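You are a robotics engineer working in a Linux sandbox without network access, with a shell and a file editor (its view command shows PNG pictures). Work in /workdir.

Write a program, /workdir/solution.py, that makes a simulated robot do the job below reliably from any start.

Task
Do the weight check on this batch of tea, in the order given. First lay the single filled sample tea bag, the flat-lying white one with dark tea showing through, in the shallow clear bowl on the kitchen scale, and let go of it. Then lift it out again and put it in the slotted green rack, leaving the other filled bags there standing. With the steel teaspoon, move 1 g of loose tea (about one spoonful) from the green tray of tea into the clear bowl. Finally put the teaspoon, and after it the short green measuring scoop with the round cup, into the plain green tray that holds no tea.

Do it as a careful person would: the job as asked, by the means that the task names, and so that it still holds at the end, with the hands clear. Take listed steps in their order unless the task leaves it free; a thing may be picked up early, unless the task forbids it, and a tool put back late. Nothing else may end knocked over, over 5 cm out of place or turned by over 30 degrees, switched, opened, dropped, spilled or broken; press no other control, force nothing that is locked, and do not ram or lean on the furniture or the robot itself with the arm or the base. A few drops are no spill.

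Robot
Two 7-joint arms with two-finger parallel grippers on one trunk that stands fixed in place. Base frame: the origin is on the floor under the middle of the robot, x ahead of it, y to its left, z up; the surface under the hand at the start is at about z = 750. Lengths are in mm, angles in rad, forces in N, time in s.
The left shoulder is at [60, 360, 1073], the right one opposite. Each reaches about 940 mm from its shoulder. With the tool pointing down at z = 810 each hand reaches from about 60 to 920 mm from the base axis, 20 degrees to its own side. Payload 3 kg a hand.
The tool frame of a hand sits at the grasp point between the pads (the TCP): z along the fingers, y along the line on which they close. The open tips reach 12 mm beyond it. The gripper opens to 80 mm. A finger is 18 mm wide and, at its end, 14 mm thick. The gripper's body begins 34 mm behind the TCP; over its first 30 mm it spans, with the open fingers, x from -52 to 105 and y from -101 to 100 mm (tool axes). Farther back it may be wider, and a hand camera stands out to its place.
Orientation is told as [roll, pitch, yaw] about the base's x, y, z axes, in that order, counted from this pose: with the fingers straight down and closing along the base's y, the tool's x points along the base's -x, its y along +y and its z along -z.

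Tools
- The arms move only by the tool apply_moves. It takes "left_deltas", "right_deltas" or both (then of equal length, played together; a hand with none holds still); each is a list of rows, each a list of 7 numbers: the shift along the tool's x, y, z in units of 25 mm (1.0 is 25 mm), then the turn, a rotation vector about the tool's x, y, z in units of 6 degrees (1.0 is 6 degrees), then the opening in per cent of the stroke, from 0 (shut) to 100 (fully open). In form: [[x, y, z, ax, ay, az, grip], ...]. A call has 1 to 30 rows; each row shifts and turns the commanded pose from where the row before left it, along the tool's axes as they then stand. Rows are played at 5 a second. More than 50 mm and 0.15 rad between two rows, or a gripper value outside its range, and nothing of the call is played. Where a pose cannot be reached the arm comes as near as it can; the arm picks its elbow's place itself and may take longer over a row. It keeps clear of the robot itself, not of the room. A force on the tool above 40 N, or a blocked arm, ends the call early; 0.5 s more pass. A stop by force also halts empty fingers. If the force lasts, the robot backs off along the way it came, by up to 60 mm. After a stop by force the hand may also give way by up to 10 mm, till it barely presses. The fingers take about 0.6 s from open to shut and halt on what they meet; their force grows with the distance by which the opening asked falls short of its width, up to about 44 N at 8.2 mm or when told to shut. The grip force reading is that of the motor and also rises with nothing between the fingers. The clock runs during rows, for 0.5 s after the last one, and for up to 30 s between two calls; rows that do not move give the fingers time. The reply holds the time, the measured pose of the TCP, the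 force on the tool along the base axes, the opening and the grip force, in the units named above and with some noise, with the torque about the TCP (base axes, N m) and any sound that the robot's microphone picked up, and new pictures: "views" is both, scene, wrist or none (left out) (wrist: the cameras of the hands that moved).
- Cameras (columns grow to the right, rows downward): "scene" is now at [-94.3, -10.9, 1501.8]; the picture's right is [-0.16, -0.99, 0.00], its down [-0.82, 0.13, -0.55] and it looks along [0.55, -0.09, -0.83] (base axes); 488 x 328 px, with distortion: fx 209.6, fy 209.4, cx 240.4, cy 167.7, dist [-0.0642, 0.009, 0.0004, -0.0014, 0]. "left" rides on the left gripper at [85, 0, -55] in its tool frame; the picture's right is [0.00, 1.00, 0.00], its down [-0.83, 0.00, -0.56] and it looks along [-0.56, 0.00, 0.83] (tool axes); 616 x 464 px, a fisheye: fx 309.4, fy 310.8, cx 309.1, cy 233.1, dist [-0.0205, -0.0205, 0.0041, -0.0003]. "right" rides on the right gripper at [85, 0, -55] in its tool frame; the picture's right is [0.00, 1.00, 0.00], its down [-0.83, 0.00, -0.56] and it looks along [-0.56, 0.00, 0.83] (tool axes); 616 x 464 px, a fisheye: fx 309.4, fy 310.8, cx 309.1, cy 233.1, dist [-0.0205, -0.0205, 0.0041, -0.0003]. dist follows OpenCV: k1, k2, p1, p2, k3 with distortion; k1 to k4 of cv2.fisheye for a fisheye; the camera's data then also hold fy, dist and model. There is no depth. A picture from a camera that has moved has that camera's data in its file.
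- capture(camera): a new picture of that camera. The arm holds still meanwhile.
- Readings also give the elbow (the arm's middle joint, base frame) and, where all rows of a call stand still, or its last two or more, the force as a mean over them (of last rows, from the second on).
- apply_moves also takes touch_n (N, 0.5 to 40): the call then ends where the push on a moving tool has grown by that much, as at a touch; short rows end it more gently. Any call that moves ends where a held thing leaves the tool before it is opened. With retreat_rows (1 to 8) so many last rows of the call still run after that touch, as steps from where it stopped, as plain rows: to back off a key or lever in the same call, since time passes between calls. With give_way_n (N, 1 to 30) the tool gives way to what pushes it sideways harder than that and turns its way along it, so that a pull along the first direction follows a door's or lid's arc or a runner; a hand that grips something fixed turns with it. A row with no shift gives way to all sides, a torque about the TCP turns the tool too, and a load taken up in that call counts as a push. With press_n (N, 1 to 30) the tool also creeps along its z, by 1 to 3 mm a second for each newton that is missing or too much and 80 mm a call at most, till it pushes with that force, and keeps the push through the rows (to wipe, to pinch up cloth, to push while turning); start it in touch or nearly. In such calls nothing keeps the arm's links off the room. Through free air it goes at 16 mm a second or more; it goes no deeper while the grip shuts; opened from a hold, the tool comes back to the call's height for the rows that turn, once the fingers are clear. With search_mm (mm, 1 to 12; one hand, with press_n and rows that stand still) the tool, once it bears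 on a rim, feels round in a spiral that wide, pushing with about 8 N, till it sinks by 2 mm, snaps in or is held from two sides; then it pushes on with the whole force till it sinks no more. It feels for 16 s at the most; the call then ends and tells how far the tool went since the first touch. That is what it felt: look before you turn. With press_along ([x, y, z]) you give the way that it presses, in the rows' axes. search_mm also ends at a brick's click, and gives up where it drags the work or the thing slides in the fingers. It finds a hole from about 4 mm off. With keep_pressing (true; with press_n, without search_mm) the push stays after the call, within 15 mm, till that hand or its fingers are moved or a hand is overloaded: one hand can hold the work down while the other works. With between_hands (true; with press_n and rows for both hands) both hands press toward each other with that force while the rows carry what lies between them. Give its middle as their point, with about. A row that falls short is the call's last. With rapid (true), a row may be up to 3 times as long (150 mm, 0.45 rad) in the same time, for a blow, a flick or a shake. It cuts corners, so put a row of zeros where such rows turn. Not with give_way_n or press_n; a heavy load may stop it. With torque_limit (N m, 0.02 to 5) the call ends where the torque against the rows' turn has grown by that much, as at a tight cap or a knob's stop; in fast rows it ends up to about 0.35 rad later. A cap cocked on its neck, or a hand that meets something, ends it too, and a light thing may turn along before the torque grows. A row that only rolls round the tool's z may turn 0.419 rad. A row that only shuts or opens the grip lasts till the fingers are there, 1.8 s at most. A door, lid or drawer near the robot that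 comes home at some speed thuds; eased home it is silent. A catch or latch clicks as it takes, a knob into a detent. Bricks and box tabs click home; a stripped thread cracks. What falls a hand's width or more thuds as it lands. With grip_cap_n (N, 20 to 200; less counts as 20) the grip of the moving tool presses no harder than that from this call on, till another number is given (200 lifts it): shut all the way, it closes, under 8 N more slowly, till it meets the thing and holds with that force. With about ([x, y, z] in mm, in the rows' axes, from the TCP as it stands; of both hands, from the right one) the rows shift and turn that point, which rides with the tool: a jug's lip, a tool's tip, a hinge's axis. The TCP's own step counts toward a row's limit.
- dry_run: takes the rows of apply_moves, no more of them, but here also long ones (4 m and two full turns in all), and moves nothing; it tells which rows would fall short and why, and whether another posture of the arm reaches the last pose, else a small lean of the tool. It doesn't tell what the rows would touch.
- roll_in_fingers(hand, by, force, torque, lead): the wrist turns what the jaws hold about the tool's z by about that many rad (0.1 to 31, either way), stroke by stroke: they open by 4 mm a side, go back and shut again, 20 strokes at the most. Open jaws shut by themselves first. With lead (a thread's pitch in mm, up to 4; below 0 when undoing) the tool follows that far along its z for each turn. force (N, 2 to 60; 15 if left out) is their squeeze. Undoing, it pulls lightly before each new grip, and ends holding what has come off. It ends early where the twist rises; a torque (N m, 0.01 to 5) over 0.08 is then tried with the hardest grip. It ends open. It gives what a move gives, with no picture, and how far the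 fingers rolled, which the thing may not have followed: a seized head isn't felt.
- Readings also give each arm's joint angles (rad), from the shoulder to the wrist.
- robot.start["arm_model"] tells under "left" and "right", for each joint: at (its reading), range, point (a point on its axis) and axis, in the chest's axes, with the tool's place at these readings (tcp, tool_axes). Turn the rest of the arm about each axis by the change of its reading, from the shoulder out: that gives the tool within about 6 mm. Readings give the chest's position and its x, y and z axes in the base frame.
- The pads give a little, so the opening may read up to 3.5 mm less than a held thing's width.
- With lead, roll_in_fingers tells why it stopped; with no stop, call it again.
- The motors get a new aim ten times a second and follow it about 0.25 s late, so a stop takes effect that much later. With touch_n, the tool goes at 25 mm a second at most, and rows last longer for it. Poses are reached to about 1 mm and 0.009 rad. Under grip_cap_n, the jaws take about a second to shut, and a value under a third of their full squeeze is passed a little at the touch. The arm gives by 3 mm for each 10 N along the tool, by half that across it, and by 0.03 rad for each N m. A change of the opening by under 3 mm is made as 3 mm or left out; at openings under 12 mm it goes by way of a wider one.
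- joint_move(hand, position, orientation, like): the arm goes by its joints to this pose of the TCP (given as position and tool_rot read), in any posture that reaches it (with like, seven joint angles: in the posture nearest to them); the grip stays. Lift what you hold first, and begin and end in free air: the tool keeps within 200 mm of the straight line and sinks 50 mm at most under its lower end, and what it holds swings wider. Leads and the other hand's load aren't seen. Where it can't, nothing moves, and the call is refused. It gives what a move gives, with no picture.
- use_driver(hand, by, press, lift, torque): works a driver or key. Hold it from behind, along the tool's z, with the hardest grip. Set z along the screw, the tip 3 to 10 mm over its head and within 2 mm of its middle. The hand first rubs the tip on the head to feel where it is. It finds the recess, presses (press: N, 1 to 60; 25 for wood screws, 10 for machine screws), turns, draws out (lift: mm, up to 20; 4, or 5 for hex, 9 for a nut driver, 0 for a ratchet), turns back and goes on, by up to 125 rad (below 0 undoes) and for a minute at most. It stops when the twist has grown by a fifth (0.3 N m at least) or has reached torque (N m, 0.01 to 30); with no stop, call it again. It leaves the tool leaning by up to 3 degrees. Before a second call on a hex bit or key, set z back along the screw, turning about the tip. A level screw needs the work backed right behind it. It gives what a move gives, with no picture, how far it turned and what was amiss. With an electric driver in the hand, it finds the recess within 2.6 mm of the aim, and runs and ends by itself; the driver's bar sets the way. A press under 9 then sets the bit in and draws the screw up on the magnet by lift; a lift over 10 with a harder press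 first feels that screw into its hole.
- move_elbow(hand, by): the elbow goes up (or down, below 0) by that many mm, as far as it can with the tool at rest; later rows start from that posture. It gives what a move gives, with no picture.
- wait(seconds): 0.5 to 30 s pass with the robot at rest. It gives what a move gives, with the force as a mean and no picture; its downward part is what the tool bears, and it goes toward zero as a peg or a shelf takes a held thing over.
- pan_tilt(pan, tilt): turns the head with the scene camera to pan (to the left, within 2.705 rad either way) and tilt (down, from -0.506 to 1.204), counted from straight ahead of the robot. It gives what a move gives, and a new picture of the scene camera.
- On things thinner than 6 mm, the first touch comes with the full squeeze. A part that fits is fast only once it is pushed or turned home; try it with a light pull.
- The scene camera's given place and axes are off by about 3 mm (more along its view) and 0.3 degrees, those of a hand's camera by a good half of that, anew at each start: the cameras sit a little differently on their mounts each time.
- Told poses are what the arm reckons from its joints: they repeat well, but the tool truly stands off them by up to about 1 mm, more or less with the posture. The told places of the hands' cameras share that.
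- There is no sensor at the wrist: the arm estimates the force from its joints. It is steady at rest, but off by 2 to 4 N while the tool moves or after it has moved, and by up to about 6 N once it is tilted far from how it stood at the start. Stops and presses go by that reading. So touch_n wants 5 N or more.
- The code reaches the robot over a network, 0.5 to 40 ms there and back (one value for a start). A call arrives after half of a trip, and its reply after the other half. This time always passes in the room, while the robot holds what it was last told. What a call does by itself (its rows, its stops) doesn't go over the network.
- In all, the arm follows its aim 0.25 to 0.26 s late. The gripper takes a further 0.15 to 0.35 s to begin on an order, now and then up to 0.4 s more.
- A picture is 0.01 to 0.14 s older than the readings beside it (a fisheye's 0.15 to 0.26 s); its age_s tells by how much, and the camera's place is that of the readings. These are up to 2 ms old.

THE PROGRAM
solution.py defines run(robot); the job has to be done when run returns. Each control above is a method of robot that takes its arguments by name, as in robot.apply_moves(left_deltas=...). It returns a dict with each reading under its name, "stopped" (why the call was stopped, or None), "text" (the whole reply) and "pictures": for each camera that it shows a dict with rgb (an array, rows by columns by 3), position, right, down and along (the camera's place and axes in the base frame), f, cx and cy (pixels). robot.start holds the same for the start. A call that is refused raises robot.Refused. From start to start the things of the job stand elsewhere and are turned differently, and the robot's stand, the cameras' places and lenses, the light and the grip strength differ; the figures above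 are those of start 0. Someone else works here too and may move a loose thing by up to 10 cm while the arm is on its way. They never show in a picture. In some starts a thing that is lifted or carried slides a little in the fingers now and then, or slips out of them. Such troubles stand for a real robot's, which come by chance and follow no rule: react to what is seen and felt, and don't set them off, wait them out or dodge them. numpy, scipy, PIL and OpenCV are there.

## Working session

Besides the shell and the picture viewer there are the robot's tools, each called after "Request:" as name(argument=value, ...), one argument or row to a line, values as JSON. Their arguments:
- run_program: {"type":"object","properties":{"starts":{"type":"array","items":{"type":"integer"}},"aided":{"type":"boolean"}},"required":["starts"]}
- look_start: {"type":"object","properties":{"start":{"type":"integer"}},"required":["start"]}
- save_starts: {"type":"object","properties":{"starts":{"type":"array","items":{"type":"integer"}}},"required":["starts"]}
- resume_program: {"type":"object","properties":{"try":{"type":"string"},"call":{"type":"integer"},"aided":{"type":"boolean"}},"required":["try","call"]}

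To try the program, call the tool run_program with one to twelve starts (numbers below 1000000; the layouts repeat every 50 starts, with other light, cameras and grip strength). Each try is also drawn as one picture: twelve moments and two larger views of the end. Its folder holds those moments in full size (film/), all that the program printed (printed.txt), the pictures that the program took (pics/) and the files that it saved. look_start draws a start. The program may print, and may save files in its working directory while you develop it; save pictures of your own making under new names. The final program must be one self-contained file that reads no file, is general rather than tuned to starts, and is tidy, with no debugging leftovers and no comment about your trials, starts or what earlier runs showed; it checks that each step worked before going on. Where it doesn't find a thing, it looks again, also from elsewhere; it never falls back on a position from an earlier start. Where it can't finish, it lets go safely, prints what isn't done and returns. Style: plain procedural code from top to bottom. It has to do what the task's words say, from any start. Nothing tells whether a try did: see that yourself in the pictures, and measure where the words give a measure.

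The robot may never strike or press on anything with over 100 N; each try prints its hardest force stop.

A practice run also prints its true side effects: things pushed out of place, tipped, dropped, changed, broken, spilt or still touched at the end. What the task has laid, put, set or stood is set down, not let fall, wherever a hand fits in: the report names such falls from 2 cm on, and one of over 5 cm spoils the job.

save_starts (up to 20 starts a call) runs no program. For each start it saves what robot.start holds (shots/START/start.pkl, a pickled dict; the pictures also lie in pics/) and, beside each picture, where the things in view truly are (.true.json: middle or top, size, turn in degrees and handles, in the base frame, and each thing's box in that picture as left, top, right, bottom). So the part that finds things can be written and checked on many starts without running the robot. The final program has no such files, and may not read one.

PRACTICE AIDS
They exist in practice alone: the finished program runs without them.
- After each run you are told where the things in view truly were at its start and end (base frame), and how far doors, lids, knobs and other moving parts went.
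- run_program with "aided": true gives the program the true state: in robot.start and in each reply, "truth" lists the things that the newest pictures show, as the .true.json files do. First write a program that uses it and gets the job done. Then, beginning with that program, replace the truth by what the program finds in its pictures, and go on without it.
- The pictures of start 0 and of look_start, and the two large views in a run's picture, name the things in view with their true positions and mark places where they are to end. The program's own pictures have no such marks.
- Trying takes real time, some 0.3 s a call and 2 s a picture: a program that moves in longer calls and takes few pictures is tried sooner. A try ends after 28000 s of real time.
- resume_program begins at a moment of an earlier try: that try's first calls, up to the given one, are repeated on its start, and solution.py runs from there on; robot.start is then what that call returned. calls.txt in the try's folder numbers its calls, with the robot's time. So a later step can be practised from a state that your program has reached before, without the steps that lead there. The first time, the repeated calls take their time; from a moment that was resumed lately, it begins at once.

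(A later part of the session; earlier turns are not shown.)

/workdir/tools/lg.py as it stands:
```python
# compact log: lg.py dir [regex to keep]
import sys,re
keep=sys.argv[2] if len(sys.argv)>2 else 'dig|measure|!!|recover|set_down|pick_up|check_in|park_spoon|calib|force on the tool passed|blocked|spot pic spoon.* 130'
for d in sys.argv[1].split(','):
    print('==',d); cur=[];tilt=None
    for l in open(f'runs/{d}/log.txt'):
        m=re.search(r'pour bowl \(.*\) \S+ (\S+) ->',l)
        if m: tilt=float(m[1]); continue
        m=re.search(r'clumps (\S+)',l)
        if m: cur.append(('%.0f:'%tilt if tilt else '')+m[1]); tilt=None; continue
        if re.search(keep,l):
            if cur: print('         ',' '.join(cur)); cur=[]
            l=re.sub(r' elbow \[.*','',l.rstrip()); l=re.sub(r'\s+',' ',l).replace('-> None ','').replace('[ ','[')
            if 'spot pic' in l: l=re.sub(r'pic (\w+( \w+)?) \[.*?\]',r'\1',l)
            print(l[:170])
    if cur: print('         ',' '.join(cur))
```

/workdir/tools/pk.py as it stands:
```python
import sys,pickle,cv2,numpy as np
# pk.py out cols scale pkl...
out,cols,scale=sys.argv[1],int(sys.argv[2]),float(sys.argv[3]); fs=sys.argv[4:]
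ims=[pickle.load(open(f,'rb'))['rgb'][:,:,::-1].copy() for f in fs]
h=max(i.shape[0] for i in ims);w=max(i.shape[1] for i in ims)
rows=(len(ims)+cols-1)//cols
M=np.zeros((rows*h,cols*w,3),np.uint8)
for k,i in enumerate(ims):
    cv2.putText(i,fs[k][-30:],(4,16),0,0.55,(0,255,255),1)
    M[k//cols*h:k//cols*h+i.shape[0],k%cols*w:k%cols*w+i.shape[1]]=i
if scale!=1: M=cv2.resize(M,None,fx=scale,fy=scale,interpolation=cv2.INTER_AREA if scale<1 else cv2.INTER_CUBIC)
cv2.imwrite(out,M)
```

Request:
run_program(
  starts=[58,68,69,12,9,100,101,102,103,104,105,106],
  aided=true,
)

```text
start 58: the program ran to its end; ended at 385 s after 244 calls; force stops 0; side effects: none; picture: runs/035_start58/film.png
truly, at the start (base frame, mm): sample tea bag middle [540.0, 67.0, 757.0], turned -90.0 degrees; weighing bowl middle [679.0, -314.0, 801.0], turned -90.0 degrees; slotted rack middle [751.0, 265.0, 781.0], turned -90.0 degrees; teaspoon middle [510.0, -243.0, 757.0], turned 92.0 degrees; tea tray middle [752.0, -130.0, 780.0], turned -89.0 degrees; bright green tray middle [741.0, 36.0, 780.0], turned -87.0 degrees; measuring scoop middle [485.0, -387.0, 763.0], turned -99.0 degrees; filled tea bag middle [653.0, 173.0, 825.0], turned -89.0 degrees; tare button middle [589.0, -301.0, 772.0], slid to -0.0 (shut 0.0, open 2.0); power button middle [595.0, -281.0, 772.0], slid to -0.0 (shut 0.0, open 2.0); filled tea bag middle [673.0, 173.0, 825.0], turned -90.0 degrees; filled tea bag middle [660.0, 249.0, 825.0], turned -89.0 degrees; filled tea bag middle [690.0, 173.0, 824.0], turned -89.0 degrees; filled tea bag middle [677.0, 248.0, 826.0], turned -91.0 degrees; filled tea bag middle [707.0, 172.0, 826.0], turned -90.0 degrees; filled tea bag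 middle [698.0, 249.0, 824.0], turned -89.0 degrees
truly, at the end (base frame, mm): sample tea bag middle [591.0, 214.0, 782.0]; weighing bowl middle [679.0, -314.0, 801.0], turned -90.0 degrees; slotted rack middle [751.0, 265.0, 781.0], turned -90.0 degrees; teaspoon middle [769.0, 11.0, 761.0], turned 3.0 degrees; tea tray middle [752.0, -130.0, 780.0], turned -89.0 degrees; bright green tray middle [741.0, 36.0, 780.0], turned -87.0 degrees; measuring scoop middle [666.0, 29.0, 767.0], turned -160.0 degrees; tare button middle [589.0, -301.0, 772.0], slid to -0.0 (shut 0.0, open 2.0); power button middle [595.0, -281.0, 772.0], slid to -0.0 (shut 0.0, open 2.0); kitchen scale middle [656.0, -308.0, 766.0], turned -105.0 degrees; empty tea bag middle [626.0, -452.0, 756.0]; empty tea bag middle [627.0, -457.0, 758.0]; empty tea bag middle [637.0, -466.0, 757.0]; pink basket middle [697.0, -463.0, 786.0], turned -91.0 degrees; empty tea bag middle [716.0, -466.0, 797.0]; bag bundle middle [745.0, -464.0, 798.0], turned -91.0 degrees
truly, parts that move: tare button slides from 0 (shut) to 2 (open) mm: -0 at the start, -0 to -0 on the way, -0 at the end; power button slides from 0 (shut) to 2 (open) mm: -0 at the start, -0 to -0 on the way, -0 at the end
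tea in the bowl: about 1.10 g
done

start 68: the program ran to its end; ended at 514 s after 327 calls; force stops 0; side effects: none; picture: runs/035_start68/film.png
truly, at the start (base frame, mm): sample tea bag middle [490.0, 17.0, 757.0], turned -90.0 degrees; weighing bowl middle [629.0, -364.0, 801.0], turned -90.0 degrees; slotted rack middle [701.0, 215.0, 781.0], turned -90.0 degrees; teaspoon middle [443.0, -277.0, 757.0], turned -104.0 degrees; tea tray middle [702.0, -180.0, 780.0], turned -89.0 degrees; bright green tray middle [691.0, -14.0, 780.0], turned -87.0 degrees; measuring scoop middle [439.0, -522.0, 763.0], turned -66.0 degrees; filled tea bag middle [603.0, 123.0, 825.0], turned -89.0 degrees; filled tea bag middle [623.0, 123.0, 825.0], turned -90.0 degrees; filled tea bag middle [640.0, 123.0, 824.0], turned -89.0 degrees; filled tea bag middle [657.0, 122.0, 826.0], turned -90.0 degrees; filled tea bag middle [678.0, 123.0, 825.0], turned -91.0 degrees; filled tea bag middle [695.0, 123.0, 825.0], turned -90.0 degrees; tare button middle [539.0, -351.0, 772.0], slid to -0.0 (shut 0.0, open 2.0); empty tea bag middle [666.0, -516.0, 797.0]; filled tea bag middle [610.0, 199.0, 825.0], turned -89.0 degrees
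truly, at the end (base frame, mm): sample tea bag middle [547.0, 167.0, 782.0]; weighing bowl middle [629.0, -364.0, 801.0], turned -90.0 degrees; slotted rack middle [701.0, 215.0, 781.0], turned -90.0 degrees; teaspoon middle [720.0, -39.0, 761.0], turned 4.0 degrees; tea tray middle [702.0, -180.0, 780.0], turned -89.0 degrees; bright green tray middle [691.0, -14.0, 780.0], turned -87.0 degrees; measuring scoop middle [623.0, -19.0, 767.0], turned -5.0 degrees; power button middle [545.0, -331.0, 772.0], slid to -0.0 (shut 0.0, open 2.0); tare button middle [539.0, -351.0, 772.0], slid to -0.0 (shut 0.0, open 2.0); kitchen scale middle [606.0, -358.0, 766.0], turned -105.0 degrees; empty tea bag middle [574.0, -503.0, 756.0]; empty tea bag middle [574.0, -507.0, 758.0]; empty tea bag middle [584.0, -517.0, 757.0]; empty tea bag middle [664.0, -516.0, 798.0]; pink basket middle [647.0, -513.0, 786.0], turned -91.0 degrees; bag bundle middle [694.0, -514.0, 798.0], turned -91.0 degrees
truly, parts that move: tare button slides from 0 (shut) to 2 (open) mm: -0 at the start, -0 to -0 on the way, -0 at the end; power button slides from 0 (shut) to 2 (open) mm: -0 at the start, -0 to -0 on the way, -0 at the end
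tea in the bowl: about 0.87 g
done

start 69: the program ran to its end; ended at 411 s after 257 calls; force stops 0; side effects: none; picture: runs/035_start69/film.png
truly, at the start (base frame, mm): sample tea bag middle [590.0, 17.0, 757.0], turned -90.0 degrees; weighing bowl middle [729.0, -364.0, 801.0], turned -90.0 degrees; slotted rack middle [801.0, 215.0, 781.0], turned -90.0 degrees; teaspoon middle [543.0, -162.0, 757.0], turned 4.0 degrees; tea tray middle [802.0, -180.0, 780.0], turned -89.0 degrees; bright green tray middle [791.0, -14.0, 780.0], turned -87.0 degrees; measuring scoop middle [524.0, -323.0, 763.0], turned 109.0 degrees; filled tea bag middle [703.0, 123.0, 825.0], turned -89.0 degrees; kitchen scale middle [706.0, -358.0, 766.0], turned -105.0 degrees; filled tea bag middle [723.0, 123.0, 825.0], turned -90.0 degrees; filled tea bag middle [710.0, 199.0, 825.0], turned -89.0 degrees; filled tea bag middle [740.0, 123.0, 824.0], turned -89.0 degrees; filled tea bag middle [727.0, 198.0, 826.0], turned -91.0 degrees; filled tea bag middle [757.0, 122.0, 826.0], turned -90.0 degrees; empty tea bag middle [677.0, -507.0, 758.0]; filled tea bag middle [748.0, 199.0, 824.0], turned -89.0 degrees
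truly, at the end (base frame, mm): sample tea bag middle [646.0, 167.0, 781.0]; weighing bowl middle [729.0, -365.0, 801.0], turned -90.0 degrees; slotted rack middle [801.0, 215.0, 781.0], turned -90.0 degrees; teaspoon middle [806.0, -39.0, 761.0], turned 3.0 degrees; tea tray middle [802.0, -180.0, 780.0], turned -89.0 degrees; bright green tray middle [791.0, -14.0, 780.0], turned -87.0 degrees; measuring scoop middle [715.0, -4.0, 767.0], turned 73.0 degrees; kitchen scale middle [706.0, -358.0, 766.0], turned -105.0 degrees; empty tea bag middle [677.0, -507.0, 758.0]; empty tea bag middle [687.0, -516.0, 757.0]; pink basket middle [747.0, -513.0, 786.0], turned -91.0 degrees; empty tea bag middle [766.0, -516.0, 797.0]
truly, parts that move: tare button slides from 0 (shut) to 2 (open) mm: -0 at the start, -0 to -0 on the way, -0 at the end; power button slides from 0 (shut) to 2 (open) mm: -0 at the start, -0 to -0 on the way, -0 at the end
tea in the bowl: about 0.81 g
done

start 12: the program ran to its end; ended at 226 s after 126 calls; force stops 12, the hardest at 48 N; side effects: sample bag was dropped, not set down; sample tea bag was let fall 16 cm into its place; picture: runs/035_start12/film.png
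truly, at the start (base frame, mm): sample tea bag middle [590.0, 67.0, 757.0], turned -90.0 degrees; weighing bowl middle [729.0, -314.0, 801.0], turned -90.0 degrees; slotted rack middle [801.0, 265.0, 781.0], turned -90.0 degrees; teaspoon middle [582.0, -112.0, 757.0], turned -76.0 degrees; tea tray middle [802.0, -130.0, 780.0], turned -88.0 degrees; bright green tray middle [791.0, 36.0, 780.0], turned -87.0 degrees; measuring scoop middle [541.0, -479.0, 763.0], turned 101.0 degrees; tare button middle [639.0, -301.0, 772.0], slid to -0.0 (shut 0.0, open 2.0); power button middle [645.0, -281.0, 772.0], slid to -0.0 (shut 0.0, open 2.0); filled tea bag middle [703.0, 173.0, 825.0], turned -89.0 degrees; filled tea bag middle [723.0, 174.0, 825.0], turned -90.0 degrees; filled tea bag middle [710.0, 250.0, 825.0], turned -89.0 degrees; filled tea bag middle [740.0, 173.0, 824.0], turned -89.0 degrees; filled tea bag middle [727.0, 249.0, 826.0], turned -91.0 degrees; filled tea bag middle [757.0, 172.0, 826.0], turned -90.0 degrees; empty tea bag middle [676.0, -452.0, 756.0]
truly, at the end (base frame, mm): sample tea bag middle [584.0, -659.0, 758.0]; weighing bowl middle [729.0, -314.0, 801.0], turned -90.0 degrees; slotted rack middle [801.0, 265.0, 781.0], turned -90.0 degrees; teaspoon middle [582.0, -112.0, 757.0], turned -76.0 degrees; tea tray middle [802.0, -130.0, 780.0], turned -88.0 degrees; bright green tray middle [791.0, 36.0, 780.0], turned -87.0 degrees; measuring scoop middle [541.0, -479.0, 763.0], turned 101.0 degrees; tare button middle [639.0, -301.0, 772.0], slid to -0.0 (shut 0.0, open 2.0); power button middle [645.0, -281.0, 772.0], slid to -0.0 (shut 0.0, open 2.0); kitchen scale middle [706.0, -308.0, 766.0], turned -105.0 degrees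; empty tea bag middle [676.0, -452.0, 756.0]; empty tea bag middle [677.0, -456.0, 758.0]; empty tea bag middle [687.0, -466.0, 757.0]; pink basket middle [747.0, -462.0, 786.0], turned -91.0 degrees; empty tea bag middle [766.0, -465.0, 797.0]; bag bundle middle [795.0, -464.0, 798.0], turned -91.0 degrees
truly, parts that move: tare button slides from 0 (shut) to 2 (open) mm: -0 at the start, -0 to -0 on the way, -0 at the end; power button slides from 0 (shut) to 2 (open) mm: -0 at the start, -0 to -0 on the way, -0 at the end
lay_bag_in_bowl: stopped in row 24 (right hand): the force on the tool passed its limit at 48 N (the readings are from after the stop); the commanded pose is now the measured one
lay_bag_in_bowl: stopped in row 11 (right hand): the force on the tool passed its limit at 43 N (the readings are from after the stop); the commanded pose is now the measured one
lay_bag_in_bowl: stopped in row 11 (right hand): the force on the tool passed its limit at 44 N (the readings are from after the stop); the commanded pose is now the measured one
lay_bag_in_bowl: stopped in row 11 (right hand): the force on the tool passed its limit at 40 N (the readings are from after the stop); the commanded pose is now the measured one
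lay_bag_in_bowl: stopped in row 11 (right hand): the force on the tool passed its limit at 40 N (the readings are from after the stop); the commanded pose is now the measured one
lay_bag_in_bowl: stopped in row 11 (right hand): the force on the tool passed its limit at 40 N (the readings are from after the stop); the commanded pose is now the measured one
lay_bag_in_bowl: stopped in row 11 (right hand): the force on the tool passed its limit at 44 N (the readings are from after the stop); the commanded pose is now the measured one
lay_bag_in_bowl: stopped in row 11 (right hand): the force on the tool passed its limit at 43 N (the readings are from after the stop); the commanded pose is now the measured one
lay_bag_in_bowl: stopped in row 11 (right hand): the force on the tool passed its limit at 40 N (the readings are from after the stop); the commanded pose is now the measured one
lay_bag_in_bowl: stopped in row 11 (right hand): the force on the tool passed its limit at 40 N (the readings are from after the stop); the commanded pose is now the measured one
lay_bag_in_bowl: stopped in row 11 (right hand): the force on the tool passed its limit at 43 N (the readings are from after the stop); the commanded pose is now the measured one
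lay_bag_in_bowl: stopped in row 11 (right hand): the force on the tool passed its limit at 41 N (the readings are from after the stop); the commanded pose is now the measured one
not done: lay the sample bag in the bowl; put the sample bag in the rack; spoon 1 g of tea into the bowl; put the teaspoon in the plain tray; put the scoop in the plain tray

start 9: the program ran to its end; ended at 497 s after 308 calls; force stops 0; side effects: none; picture: runs/035_start9/film.png
truly, at the start (base frame, mm): sample tea bag middle [540.0, 67.0, 757.0], turned -90.0 degrees; weighing bowl middle [679.0, -314.0, 801.0], turned -90.0 degrees; slotted rack middle [751.0, 265.0, 781.0], turned -90.0 degrees; teaspoon middle [465.0, -55.0, 757.0], turned -98.0 degrees; tea tray middle [752.0, -130.0, 780.0], turned -89.0 degrees; bright green tray middle [741.0, 36.0, 780.0], turned -87.0 degrees; measuring scoop middle [482.0, -243.0, 763.0], turned -68.0 degrees; power button middle [595.0, -281.0, 772.0], slid to -0.0 (shut 0.0, open 2.0); tare button middle [589.0, -301.0, 772.0], slid to -0.0 (shut 0.0, open 2.0); kitchen scale middle [656.0, -308.0, 766.0], turned -105.0 degrees; filled tea bag middle [653.0, 173.0, 825.0], turned -89.0 degrees; filled tea bag middle [673.0, 173.0, 825.0], turned -90.0 degrees; empty tea bag middle [626.0, -452.0, 756.0]; filled tea bag middle [690.0, 173.0, 824.0], turned -89.0 degrees; empty tea bag middle [627.0, -457.0, 758.0]; empty tea bag middle [626.0, -463.0, 755.0]
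truly, at the end (base frame, mm): sample tea bag middle [591.0, 216.0, 782.0]; weighing bowl middle [679.0, -314.0, 801.0], turned -90.0 degrees; slotted rack middle [751.0, 265.0, 781.0], turned -90.0 degrees; teaspoon middle [769.0, 13.0, 761.0], turned 2.0 degrees; tea tray middle [752.0, -130.0, 780.0], turned -89.0 degrees; bright green tray middle [741.0, 36.0, 780.0], turned -87.0 degrees; measuring scoop middle [658.0, 25.0, 767.0], turned -123.0 degrees; tare button middle [589.0, -301.0, 772.0], slid to -0.0 (shut 0.0, open 2.0); power button middle [595.0, -281.0, 772.0], slid to -0.0 (shut 0.0, open 2.0); kitchen scale middle [656.0, -308.0, 766.0], turned -105.0 degrees; empty tea bag middle [626.0, -452.0, 756.0]; empty tea bag middle [627.0, -457.0, 758.0]; empty tea bag middle [637.0, -466.0, 757.0]; pink basket middle [697.0, -463.0, 786.0], turned -91.0 degrees; empty tea bag middle [716.0, -466.0, 797.0]; bag bundle middle [745.0, -464.0, 798.0], turned -91.0 degrees
truly, parts that move: power button slides from 0 (shut) to 2 (open) mm: -0 at the start, -0 to -0 on the way, -0 at the end; tare button slides from 0 (shut) to 2 (open) mm: -0 at the start, -0 to -0 on the way, -0 at the end
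tea in the bowl: about 0.92 g
done

start 100: the program ran to its end; ended at 375 s after 244 calls; force stops 0; side effects: none; picture: runs/035_start100/film.png
truly, at the start (base frame, mm): sample tea bag middle [540.0, 117.0, 757.0], turned -90.0 degrees; weighing bowl middle [679.0, -264.0, 801.0], turned -90.0 degrees; slotted rack middle [751.0, 315.0, 781.0], turned -90.0 degrees; teaspoon middle [469.0, -115.0, 757.0], turned -93.0 degrees; tea tray middle [752.0, -80.0, 780.0], turned -89.0 degrees; bright green tray middle [741.0, 86.0, 780.0], turned -87.0 degrees; measuring scoop middle [484.0, -247.0, 763.0], turned 167.0 degrees; tare button middle [589.0, -251.0, 772.0], slid to -0.0 (shut 0.0, open 2.0); power button middle [595.0, -231.0, 772.0], slid to -0.0 (shut 0.0, open 2.0); filled tea bag middle [673.0, 223.0, 825.0], turned -90.0 degrees; filled tea bag middle [653.0, 223.0, 825.0], turned -89.0 degrees; filled tea bag middle [690.0, 223.0, 824.0], turned -89.0 degrees; filled tea bag middle [707.0, 222.0, 826.0], turned -90.0 degrees; filled tea bag middle [728.0, 223.0, 825.0], turned -91.0 degrees; kitchen scale middle [656.0, -258.0, 766.0], turned -105.0 degrees; filled tea bag middle [745.0, 223.0, 825.0], turned -90.0 degrees
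truly, at the end (base frame, mm): sample tea bag middle [596.0, 269.0, 781.0]; weighing bowl middle [679.0, -264.0, 801.0], turned -90.0 degrees; slotted rack middle [751.0, 315.0, 781.0], turned -90.0 degrees; teaspoon middle [740.0, 60.0, 761.0], turned 3.0 degrees; tea tray middle [752.0, -80.0, 780.0], turned -89.0 degrees; bright green tray middle [741.0, 86.0, 780.0], turned -87.0 degrees; measuring scoop middle [658.0, 73.0, 767.0], turned -124.0 degrees; tare button middle [589.0, -251.0, 772.0], slid to -0.0 (shut 0.0, open 2.0); power button middle [595.0, -231.0, 772.0], slid to -0.0 (shut 0.0, open 2.0); kitchen scale middle [656.0, -258.0, 766.0], turned -105.0 degrees; empty tea bag middle [626.0, -402.0, 756.0]; empty tea bag middle [627.0, -407.0, 758.0]; empty tea bag middle [637.0, -416.0, 757.0]; pink basket middle [697.0, -413.0, 786.0], turned -91.0 degrees; empty tea bag middle [716.0, -416.0, 797.0]; bag bundle middle [745.0, -414.0, 798.0], turned -91.0 degrees
truly, parts that move: tare button slides from 0 (shut) to 2 (open) mm: -0 at the start, -0 to -0 on the way, -0 at the end; power button slides from 0 (shut) to 2 (open) mm: -0 at the start, -0 to -0 on the way, -0 at the end
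tea in the bowl: about 1.16 g
done

start 101: the program ran to its end; ended at 735 s after 422 calls; force stops 0; side effects: none; picture: runs/035_start101/film.png
truly, at the start (base frame, mm): sample tea bag middle [590.0, 117.0, 757.0], turned -90.0 degrees; weighing bowl middle [729.0, -264.0, 801.0], turned -90.0 degrees; slotted rack middle [801.0, 315.0, 781.0], turned -90.0 degrees; teaspoon middle [552.0, -93.0, 757.0], turned -28.0 degrees; tea tray middle [802.0, -80.0, 780.0], turned -88.0 degrees; bright green tray middle [791.0, 86.0, 780.0], turned -87.0 degrees; measuring scoop middle [542.0, -209.0, 763.0], turned -22.0 degrees; power button middle [645.0, -231.0, 772.0], slid to -0.0 (shut 0.0, open 2.0); filled tea bag middle [703.0, 223.0, 825.0], turned -89.0 degrees; filled tea bag middle [723.0, 224.0, 825.0], turned -90.0 degrees; filled tea bag middle [710.0, 300.0, 825.0], turned -89.0 degrees; filled tea bag middle [740.0, 223.0, 824.0], turned -89.0 degrees; kitchen scale middle [706.0, -258.0, 766.0], turned -105.0 degrees; filled tea bag middle [727.0, 299.0, 826.0], turned -91.0 degrees; filled tea bag middle [757.0, 222.0, 826.0], turned -90.0 degrees; filled tea bag middle [747.0, 299.0, 824.0], turned -89.0 degrees
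truly, at the end (base frame, mm): sample tea bag middle [590.0, 117.0, 757.0], turned -90.0 degrees; weighing bowl middle [729.0, -264.0, 801.0], turned -90.0 degrees; slotted rack middle [801.0, 315.0, 781.0], turned -90.0 degrees; teaspoon middle [552.0, -93.0, 757.0], turned -28.0 degrees; tea tray middle [802.0, -80.0, 780.0], turned -88.0 degrees; bright green tray middle [791.0, 86.0, 780.0], turned -87.0 degrees; measuring scoop middle [542.0, -209.0, 763.0], turned -22.0 degrees; power button middle [645.0, -231.0, 772.0], slid to -0.0 (shut 0.0, open 2.0); empty tea bag middle [676.0, -402.0, 756.0]; empty tea bag middle [677.0, -406.0, 758.0]; kitchen scale middle [706.0, -258.0, 766.0], turned -105.0 degrees; empty tea bag middle [687.0, -416.0, 757.0]; pink basket middle [747.0, -412.0, 786.0], turned -91.0 degrees; empty tea bag middle [766.0, -415.0, 797.0]; bag bundle middle [795.0, -414.0, 798.0], turned -91.0 degrees; filled tea bag middle [717.0, 374.0, 826.0], turned -89.0 degrees
truly, parts that move: power button slides from 0 (shut) to 2 (open) mm: -0 at the start, -0 to -0 on the way, -0 at the end; tare button slides from 0 (shut) to 2 (open) mm: -0 at the start, -0 to -0 on the way, -0 at the end
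take_stock: the basket cannot be found
take_stock: the basket cannot be found
take_stock: the basket cannot be found
take_stock: the basket cannot be found
take_stock: the basket cannot be found
take_stock: the basket cannot be found
take_stock: the basket cannot be found
take_stock: the basket cannot be found
take_stock: the basket cannot be found
take_stock: the basket cannot be found
take_stock: the basket cannot be found
take_stock: the basket cannot be found
not done: find the things; lay the sample bag in the bowl; put the sample bag in the rack; spoon 1 g of tea into the bowl; put the teaspoon in the plain tray; put the scoop in the plain tray

start 102: the program ran to its end; ended at 581 s after 338 calls; force stops 0; side effects: none; picture: runs/035_start102/film.png
truly, at the start (base frame, mm): sample tea bag middle [590.0, 67.0, 757.0], turned -90.0 degrees; weighing bowl middle [729.0, -314.0, 801.0], turned -90.0 degrees; slotted rack middle [801.0, 265.0, 781.0], turned -90.0 degrees; teaspoon middle [551.0, -95.0, 757.0], turned 163.0 degrees; tea tray middle [802.0, -130.0, 780.0], turned -89.0 degrees; bright green tray middle [791.0, 36.0, 780.0], turned -87.0 degrees; measuring scoop middle [526.0, -337.0, 763.0], turned 128.0 degrees; filled tea bag middle [703.0, 173.0, 825.0], turned -89.0 degrees; filled tea bag middle [723.0, 173.0, 825.0], turned -90.0 degrees; filled tea bag middle [740.0, 173.0, 824.0], turned -89.0 degrees; filled tea bag middle [710.0, 249.0, 825.0], turned -89.0 degrees; filled tea bag middle [757.0, 172.0, 826.0], turned -90.0 degrees; filled tea bag middle [727.0, 248.0, 826.0], turned -91.0 degrees; filled tea bag middle [778.0, 173.0, 825.0], turned -91.0 degrees; filled tea bag middle [748.0, 249.0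, 824.0], turned -89.0 degrees; filled tea bag middle [765.0, 247.0, 825.0], turned -89.0 degrees
truly, at the end (base frame, mm): sample tea bag middle [638.0, 203.0, 781.0]; weighing bowl middle [729.0, -314.0, 801.0], turned -90.0 degrees; slotted rack middle [801.0, 265.0, 781.0], turned -90.0 degrees; teaspoon middle [781.0, 10.0, 761.0], turned 2.0 degrees; tea tray middle [802.0, -130.0, 780.0], turned -89.0 degrees; bright green tray middle [791.0, 36.0, 780.0], turned -87.0 degrees; measuring scoop middle [709.0, 22.0, 767.0], turned -123.0 degrees; tare button middle [639.0, -301.0, 772.0], slid to -0.0 (shut 0.0, open 2.0); power button middle [645.0, -281.0, 772.0], slid to -0.0 (shut 0.0, open 2.0); kitchen scale middle [706.0, -308.0, 766.0], turned -105.0 degrees; empty tea bag middle [677.0, -457.0, 758.0]; empty tea bag middle [687.0, -466.0, 757.0]; pink basket middle [747.0, -463.0, 786.0], turned -91.0 degrees; empty tea bag middle [766.0, -466.0, 797.0]; bag bundle middle [795.0, -464.0, 798.0], turned -91.0 degrees
truly, parts that move: tare button slides from 0 (shut) to 2 (open) mm: -0 at the start, -0 to -0 on the way, -0 at the end; power button slides from 0 (shut) to 2 (open) mm: -0 at the start, -0 to -0 on the way, -0 at the end
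tea in the bowl: about 0.86 g
done

start 103: the program ran to its end; ended at 516 s after 315 calls; force stops 0; side effects: none; picture: runs/035_start103/film.png
truly, at the start (base frame, mm): sample tea bag middle [490.0, 67.0, 757.0], turned -90.0 degrees; weighing bowl middle [629.0, -314.0, 801.0], turned -90.0 degrees; slotted rack middle [701.0, 265.0, 781.0], turned -90.0 degrees; teaspoon middle [432.0, -69.0, 757.0], turned 101.0 degrees; tea tray middle [702.0, -130.0, 780.0], turned -89.0 degrees; bright green tray middle [691.0, 36.0, 780.0], turned -87.0 degrees; measuring scoop middle [460.0, -320.0, 763.0], turned 92.0 degrees; filled tea bag middle [678.0, 173.0, 825.0], turned -91.0 degrees; filled tea bag middle [657.0, 172.0, 826.0], turned -90.0 degrees; filled tea bag middle [695.0, 173.0, 825.0], turned -90.0 degrees; filled tea bag middle [640.0, 173.0, 824.0], turned -89.0 degrees; filled tea bag middle [717.0, 173.0, 824.0], turned -91.0 degrees; filled tea bag middle [623.0, 173.0, 825.0], turned -90.0 degrees; filled tea bag middle [734.0, 171.0, 827.0], turned -91.0 degrees; filled tea bag middle [603.0, 173.0, 825.0], turned -89.0 degrees; filled tea bag middle [665.0, 247.0, 825.0], turned -89.0 degrees
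truly, at the end (base frame, mm): sample tea bag middle [547.0, 219.0, 782.0]; weighing bowl middle [629.0, -314.0, 801.0], turned -90.0 degrees; slotted rack middle [701.0, 265.0, 781.0], turned -90.0 degrees; teaspoon middle [717.0, 8.0, 761.0], turned 3.0 degrees; tea tray middle [702.0, -130.0, 780.0], turned -89.0 degrees; bright green tray middle [691.0, 35.0, 780.0], turned -87.0 degrees; measuring scoop middle [605.0, 36.0, 767.0], turned 170.0 degrees; tare button middle [539.0, -301.0, 772.0], slid to -0.0 (shut 0.0, open 2.0); power button middle [545.0, -281.0, 772.0], slid to -0.0 (shut 0.0, open 2.0); kitchen scale middle [606.0, -308.0, 766.0], turned -105.0 degrees; empty tea bag middle [576.0, -452.0, 756.0]; empty tea bag middle [577.0, -457.0, 758.0]; empty tea bag middle [587.0, -466.0, 757.0]; empty tea bag middle [666.0, -466.0, 797.0]; pink basket middle [647.0, -463.0, 786.0], turned -91.0 degrees; bag bundle middle [695.0, -464.0, 798.0], turned -91.0 degrees
truly, parts that move: tare button slides from 0 (shut) to 2 (open) mm: -0 at the start, -0 to -0 on the way, -0 at the end; power button slides from 0 (shut) to 2 (open) mm: -0 at the start, -0 to -0 on the way, -0 at the end
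tea in the bowl: about 1.09 g
done

start 104: the program ran to its end; ended at 335 s after 213 calls; force stops 0; side effects: none; picture: runs/035_start104/film.png
truly, at the start (base frame, mm): sample tea bag middle [540.0, 17.0, 757.0], turned -90.0 degrees; weighing bowl middle [679.0, -364.0, 801.0], turned -90.0 degrees; slotted rack middle [751.0, 215.0, 781.0], turned -90.0 degrees; teaspoon middle [505.0, -115.0, 757.0], turned 3.0 degrees; tea tray middle [752.0, -180.0, 780.0], turned -88.0 degrees; bright green tray middle [741.0, -14.0, 780.0], turned -87.0 degrees; measuring scoop middle [479.0, -360.0, 763.0], turned 37.0 degrees; tare button middle [589.0, -351.0, 772.0], slid to -0.0 (shut 0.0, open 2.0); power button middle [595.0, -331.0, 772.0], slid to -0.0 (shut 0.0, open 2.0); filled tea bag middle [653.0, 123.0, 825.0], turned -89.0 degrees; filled tea bag middle [673.0, 124.0, 825.0], turned -90.0 degrees; filled tea bag middle [690.0, 123.0, 824.0], turned -89.0 degrees; filled tea bag middle [660.0, 200.0, 825.0], turned -89.0 degrees; filled tea bag middle [707.0, 122.0, 826.0], turned -90.0 degrees; filled tea bag middle [677.0, 199.0, 826.0], turned -91.0 degrees; filled tea bag middle [728.0, 123.0, 825.0], turned -91.0 degrees
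truly, at the end (base frame, mm): sample tea bag middle [594.0, 166.0, 781.0]; weighing bowl middle [679.0, -364.0, 801.0], turned -90.0 degrees; slotted rack middle [751.0, 216.0, 781.0], turned -90.0 degrees; teaspoon middle [769.0, -39.0, 761.0], turned 3.0 degrees; tea tray middle [752.0, -180.0, 780.0], turned -88.0 degrees; bright green tray middle [741.0, -14.0, 780.0], turned -87.0 degrees; measuring scoop middle [666.0, -2.0, 767.0], turned 92.0 degrees; power button middle [595.0, -331.0, 772.0], slid to -0.0 (shut 0.0, open 2.0); tare button middle [589.0, -351.0, 772.0], slid to -0.0 (shut 0.0, open 2.0); kitchen scale middle [656.0, -358.0, 766.0], turned -105.0 degrees; empty tea bag middle [626.0, -502.0, 756.0]; empty tea bag middle [627.0, -506.0, 758.0]; empty tea bag middle [637.0, -516.0, 757.0]; pink basket middle [697.0, -512.0, 786.0], turned -91.0 degrees; empty tea bag middle [716.0, -515.0, 797.0]; bag bundle middle [745.0, -514.0, 798.0], turned -91.0 degrees
truly, parts that move: tare button slides from 0 (shut) to 2 (open) mm: -0 at the start, -0 to -0 on the way, -0 at the end; power button slides from 0 (shut) to 2 (open) mm: -0 at the start, -0 to -0 on the way, -0 at the end
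tea in the bowl: about 1.20 g
done

start 105: the program ran to its end; ended at 393 s after 246 calls; force stops 0; side effects: none; picture: runs/035_start105/film.png
truly, at the start (base frame, mm): sample tea bag middle [590.0, 17.0, 757.0], turned -90.0 degrees; weighing bowl middle [729.0, -364.0, 801.0], turned -90.0 degrees; slotted rack middle [801.0, 215.0, 781.0], turned -90.0 degrees; teaspoon middle [552.0, -153.0, 757.0], turned 122.0 degrees; tea tray middle [802.0, -180.0, 780.0], turned -88.0 degrees; bright green tray middle [791.0, -14.0, 780.0], turned -87.0 degrees; measuring scoop middle [524.0, -446.0, 763.0], turned -120.0 degrees; filled tea bag middle [703.0, 123.0, 825.0], turned -89.0 degrees; filled tea bag middle [710.0, 200.0, 825.0], turned -89.0 degrees; filled tea bag middle [723.0, 124.0, 825.0], turned -90.0 degrees; filled tea bag middle [727.0, 199.0, 826.0], turned -91.0 degrees; filled tea bag middle [740.0, 123.0, 824.0], turned -89.0 degrees; filled tea bag middle [747.0, 199.0, 824.0], turned -89.0 degrees; filled tea bag middle [757.0, 122.0, 826.0], turned -90.0 degrees; filled tea bag middle [717.0, 274.0, 826.0], turned -89.0 degrees; filled tea bag middle [765.0, 197.0, 825.0], turned -89.0 degrees
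truly, at the end (base frame, mm): sample tea bag middle [648.0, 169.0, 781.0]; weighing bowl middle [729.0, -365.0, 801.0], turned -90.0 degrees; slotted rack middle [801.0, 216.0, 781.0], turned -90.0 degrees; teaspoon middle [807.0, -40.0, 761.0], turned 4.0 degrees; tea tray middle [802.0, -180.0, 780.0], turned -89.0 degrees; bright green tray middle [791.0, -14.0, 780.0], turned -87.0 degrees; measuring scoop middle [706.0, -28.0, 767.0], turned -95.0 degrees; tare button middle [639.0, -351.0, 772.0], slid to -0.0 (shut 0.0, open 2.0); power button middle [645.0, -331.0, 772.0], slid to -0.0 (shut 0.0, open 2.0); kitchen scale middle [706.0, -358.0, 766.0], turned -105.0 degrees; empty tea bag middle [677.0, -506.0, 758.0]; empty tea bag middle [687.0, -516.0, 757.0]; pink basket middle [747.0, -512.0, 786.0], turned -91.0 degrees; empty tea bag middle [766.0, -515.0, 797.0]
truly, parts that move: tare button slides from 0 (shut) to 2 (open) mm: -0 at the start, -0 to -0 on the way, -0 at the end; power button slides from 0 (shut) to 2 (open) mm: -0 at the start, -0 to -0 on the way, -0 at the end
tea in the bowl: about 1.05 g
done

start 106: the program ran to its end; ended at 765 s after 623 calls; force stops 0; side effects: teaspoon on the floor; picture: runs/035_start106/film.png
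truly, at the start (base frame, mm): sample tea bag middle [540.0, 67.0, 757.0], turned -90.0 degrees; weighing bowl middle [679.0, -314.0, 801.0], turned -90.0 degrees; slotted rack middle [751.0, 265.0, 781.0], turned -90.0 degrees; teaspoon middle [469.0, -72.0, 757.0], turned 98.0 degrees; tea tray middle [752.0, -130.0, 780.0], turned -88.0 degrees; bright green tray middle [741.0, 36.0, 780.0], turned -87.0 degrees; measuring scoop middle [476.0, -275.0, 763.0], turned -108.0 degrees; filled tea bag middle [653.0, 173.0, 825.0], turned -89.0 degrees; filled tea bag middle [673.0, 174.0, 825.0], turned -90.0 degrees; filled tea bag middle [690.0, 173.0, 824.0], turned -89.0 degrees; filled tea bag middle [707.0, 172.0, 826.0], turned -90.0 degrees; filled tea bag middle [660.0, 250.0, 825.0], turned -89.0 degrees; filled tea bag middle [728.0, 173.0, 825.0], turned -91.0 degrees; filled tea bag middle [677.0, 249.0, 826.0], turned -91.0 degrees; filled tea bag middle [697.0, 249.0, 824.0], turned -89.0 degrees; filled tea bag middle [745.0, 173.0, 825.0], turned -90.0 degrees
truly, at the end (base frame, mm): sample tea bag middle [589.0, 217.0, 782.0]; weighing bowl middle [679.0, -314.0, 801.0], turned -90.0 degrees; slotted rack middle [751.0, 266.0, 781.0], turned -90.0 degrees; teaspoon middle [423.0, -222.0, 8.0], turned 139.0 degrees; tea tray middle [752.0, -130.0, 780.0], turned -88.0 degrees; bright green tray middle [741.0, 36.0, 780.0], turned -87.0 degrees; measuring scoop middle [476.0, -275.0, 763.0], turned -108.0 degrees; tare button middle [589.0, -301.0, 772.0], slid to -0.0 (shut 0.0, open 2.0); power button middle [595.0, -281.0, 772.0], slid to -0.0 (shut 0.0, open 2.0); kitchen scale middle [656.0, -308.0, 766.0], turned -105.0 degrees; empty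 tea bag middle [626.0, -452.0, 756.0]; empty tea bag middle [627.0, -456.0, 758.0]; empty tea bag middle [637.0, -466.0, 757.0]; pink basket middle [697.0, -462.0, 786.0], turned -91.0 degrees; empty tea bag middle [716.0, -465.0, 797.0]; bag bundle middle [745.0, -464.0, 798.0], turned -91.0 degrees
truly, parts that move: power button slides from 0 (shut) to 2 (open) mm: -0 at the start, -0 to -0 on the way, -0 at the end; tare button slides from 0 (shut) to 2 (open) mm: -0 at the start, -0 to -0 on the way, -0 at the end
dose_tea: stopped in row 8 (right hand): the held thing left the tool; the commanded pose is now the measured one
dose_tea: the spoon cannot be found
dose_tea: the spoon cannot be found
dose_tea: the spoon cannot be found
dose_tea: the spoon cannot be found
dose_tea: the spoon cannot be found
dose_tea: the spoon cannot be found
dose_tea: the spoon cannot be found
dose_tea: the spoon cannot be found
dose_tea: the spoon cannot be found
dose_tea: the spoon cannot be found
dose_tea: the spoon cannot be found
not done: spoon 1 g of tea into the bowl; put the teaspoon in the plain tray; put the scoop in the plain tray
```

```bash
cd /workdir; grep -E 'pick_up|choose_drop|move .*stopped|recover|set_down|survey' runs/035_start12/log.txt | sed 's/array//g; s/  */ /g' | cut -c1-420 | head -8; echo; python3 tools/lg.py 035_start106 'pick_up|move .*stopped|recover|set_down|measure|spot pic spoon' | sed -n '5,16p'; grep -E 'held thing' runs/035_start106/log.txt | sed 's/array//g; s/  */ /g' | cut -c1-300 | head -1;  python3 tools/pk.py view/a.png 3 0.7 runs/035_start101/p00[1-5]*.pkl runs/035_start101/p010*.pkl
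```

```text
 15.9 survey (tea tray plain tray rack basket bowl bag spoon scoop) -> None {'tea tray': [802.0, -129.0, 750.0, 2.0], 'plain tray': [791.0, 37.0, 750.0, 3.0], 'rack': [634.0, 266.0, 750.0, -0.0], 'basket': [748.0, -459.0, 750.0, -1.0], 'bowl': [730.0, -314.0, 750.0, 0.0], 'bag': [591.0, 69.0, 750.0, -181.0], 'spoon': [584.0, -111.0, 750.0, -75.0], 'scoop': [544.0, -489.0, 750.0, 101.0]}
 87.7 pick_up bag .. -> None hand [578.8 66.9 826.8 148.9 0.3 0.2] open 3.6 f 3 elbow [ 285. -216. 1261.]
 87.7 choose_drop bowl [(0, 0)] .. (0) (0) -> [ 737.1 -316.8 806. -45. 0. 0. ] 
 105.0 set_down [ 737.1 -316.8 806. -45. 0. 0. ] -> None hand [ 737. -317.2 850.4 -45. -0.1 -0.2] open 31.0 f 0 elbow [ 317. -299. 1266.]
 122.0 survey ['bag'] -> None {'tea tray': [802.0, -129.0, 750.0, 2.0], 'plain tray': [791.0, 37.0, 750.0, 3.0], 'rack': [634.0, 266.0, 750.0, -0.0], 'basket': [748.0, -459.0, 750.0, -1.0], 'bowl': [727.0, -314.0, 750.0, 0.0], 'spoon': [584.0, -111.0, 750.0, -75.0], 'scoop': [544.0, -489.0, 750.0, 101.0], 'bag': [584.0, -658.0, 750.0, -86.0]}
 137.2 move [([ 627.3, -657.6, 874.9, -0. , 15. , 0. ])] -> stopped in row 24 (right hand): the force on the tool passed its limit hand [ 626.9 -636.5 877.8 -1.4 14.7 -1.9] F [-2.7, 5.6, 3.2] open 79.6
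 138.2 recover -> None hand [ 626.6 -635.4 877.8 -0.9 14.8 -1.1] open 79.6 f 0 elbow [ 304. -418. 1282.]
 145.1 move [([ 627.3, -657.6, 874.9, -0. , 15. , 0. ])] -> stopped in row 11 (right hand): the force on the tool passed its limit hand [ 632.8 -637.3 875.4 0.8 14.6 -2.3] F [-1.7, 4.7, 3.4] open 79.6

 137.0 set_down [583.8 228.9 798.1 0.2 -10. 0. ] hand [583.5 229.1 842.8 0.2 -10.1 -0.1] open 32.0 f 0
 151.8 spot spoon 130 -> ([470.6 -71.4 750. 98.1] 0.40) p22 err [1.6 0.6 0.1] tilt 0
 158.5 spot spoon 120 -> ([470.8 -71.8 750. 98.4] 0.38) p24 err [1.8 0.2 0.4] tilt 0
 163.5 move [array([472.9, -86.5, 758. , -81.7, 20. , 0. ])] -> stopped in row 8 (right hand): the force on the tool changed by as muc hand [472.5 -86.4 764.4 -81.7 19.7 
 168.6 pick_up spoon .. hand [481.7 -86.1 825.6 -81.6 20.1 0. ] open 5.7 f 41
 170.4 move [array([483. , -136.7, 830.5, 181.6, 20. , 0. ])] -> stopped in row 8 (right hand): the held thing left the tool; the comma hand [482.2 -96.1 826.4 -32.5 20. 
 170.4 measure_spoon !! Mishap('stopped in row 8 (right hand): the held thing left the tool; the commanded pose is now the measured one')
 173.9 recover hand [481.8 -96.2 866.1 -32.5 20. 0.1] open 26.0 f 0
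 188.5 spot spoon 130 -> ([432. 0.1 750. -92. ] -0.27) p28 err [9. 222.1 129. ] tilt 176
 227.2 recover hand [479.7 -449.9 959.5 -0.2 14.8 -0.2] open 80.1 f 0
 241.7 spot spoon 130 -> ([431.6 2.9 750. -91.8] -0.23) p43 err [8.6 224.9 129.2] tilt 176
 279.3 recover hand [479.6 -449.8 959.4 0. 15.1 -0.2] open 80.1 f 0
 170.4 move [([ 483. , -136.7, 830.5, 181.6, 20. , 0. ])] -> stopped in row 8 (right hand): the held thing left the tool; the comma hand [482.2 -96.1 826.4 -32.5 20. 0.1] F [0.4, 0.1, -0.1] open 0.0
```

View /workdir/view/a.png

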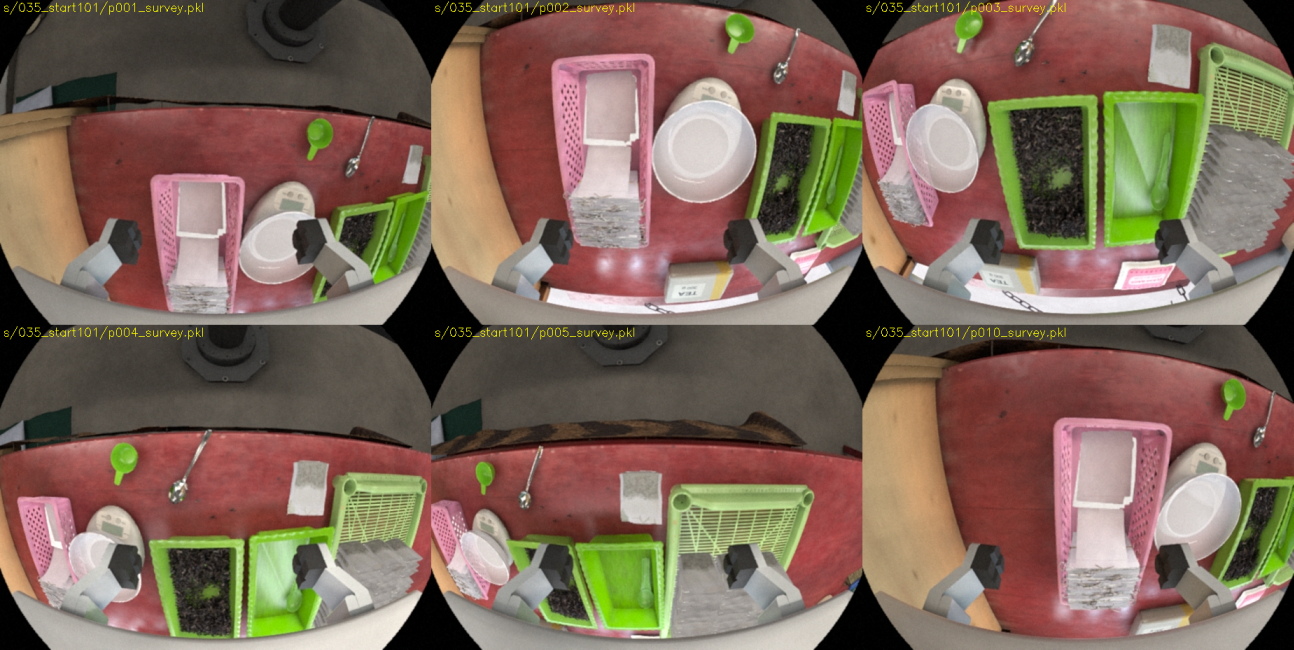

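```bash
cd /workdir && ls runs/035_start12/*.pkl | sed -n '8,24p' | xargs -n1 basename | tr '\n' ' '; sed -n '2,14p' runs/035_start12/log.txt | sed 's/array//g; s/  */ /g; s/elbow.*//' | cut -c1-200; grep -E '^[0-9]+ (7[5-9]|8[0-9]|9[0-9]|10[0-9])\.' runs/035_start12/calls.txt | tr '\n' ';'; python3 tools/pk.py view/a.png 3 0.7 runs/035_start12/p01[0-3]*.pkl runs/035_start12/p01[45]*.pkl
```

```text
p008_locate.pkl p009_locate.pkl p010_approach.pkl p011_put_in.pkl p012_locate.pkl p013_survey.pkl p014_survey.pkl p015_survey.pkl p016_survey.pkl p017_survey.pkl p018_locate.pkl p019_locate.pkl p020_locate.pkl p021_locate.pkl p022_locate.pkl p023_locate.pkl p024_locate.pkl  57.4 calibrate_camera -> None shift [-1.4 -1.2 -0.4] bowl err [-0.7 -0.2]
 57.4 persist take_stock -> True 
 61.5 spot pic bowl [ 728.3 -314.2 750. 0. ] 130 -> ([ 727.4 -314.2 750. 0. ] 0.32) p8 err [-1.6 -0.2 0. ] tilt 0
 65.3 spot pic bag [ 590.9 68.6 750. -180.8] 130 -> ([588.6 67. 750. 179.2] 0.35) p9 err [-1.4 -0. -0.8] tilt 93
 65.3 choose_grip bag .. -> grip([10. 0. 17.] spin 330 lean 0 roll 0) 
 74.5 spot pic bag [588.6 67. 750. 179.2] 120 -> ([ 588.4 67.2 750. -181.7] 0.29) p10 err [-1.6 0.2 -1.7] tilt 93
 74.5 approach bag .. -> grip([10. 0. 17.] spin 330 lean 0 roll 0) hand [578.7 66.5 821.4 149.3 0.1 -0.3] open 42.1 f 0 
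 87.7 pick_up bag .. -> None hand [578.8 66.9 826.8 148.9 0.3 0.2] open 3.6 f 3 
 87.7 choose_drop bowl [(0, 0)] .. (0) (0) -> [ 737.1 -316.8 806. -45. 0. 0. ] 
 105.0 set_down [ 737.1 -316.8 806. -45. 0. 0. ] -> None hand [ 737. -317.2 850.4 -45. -0.1 -0.2] open 31.0 f 0 
 107.8 spot pic bag [ 727.6 -314.8 785. -15. ] 130 -> ([ 713.7 -353.2 785. -90.5] -0.10) p12 err [-49.3 -32.2 -0.5] tilt None
 122.0 survey ['bag'] -> None {'tea tray': [802.0, -129.0, 750.0, 2.0], 'plain tray': [791.0, 37.0, 750.0, 3.0], 'rack': [634.0, 266.0, 750.0, -0.0], 'basket': [748.0, -459.0, 750.0, -1.0], 'bowl': [7
 137.2 move [([ 627.3, -657.6, 874.9, -0. , 15. , 0. ])] -> stopped in row 24 (right hand): the force on the tool passed its limit hand [ 626.9 -636.5 877.8 -1.4 14.7 -1.9] F [-2.7, 5.6, 3.2] open 79.
34 75.8 s apply_moves;35 77.8 s apply_moves;36 79.3 s apply_moves;37 84.8 s apply_moves;38 86.0 s apply_moves;39 87.7 s apply_moves;40 87.9 s dry_run;41 88.8 s apply_moves;42 95.0 s apply_moves;43 97.1 s apply_moves;44 98.2 s move_elbow;45 98.9 s apply_moves;46 98.9 s capture;47 100.4 s apply_moves;48 102.1 s apply_moves;49 103.7 s apply_moves;50 105.0 s apply_moves;51 107.0 s apply_moves;52 107.8 s apply_moves;53 107.8 s capture;
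```

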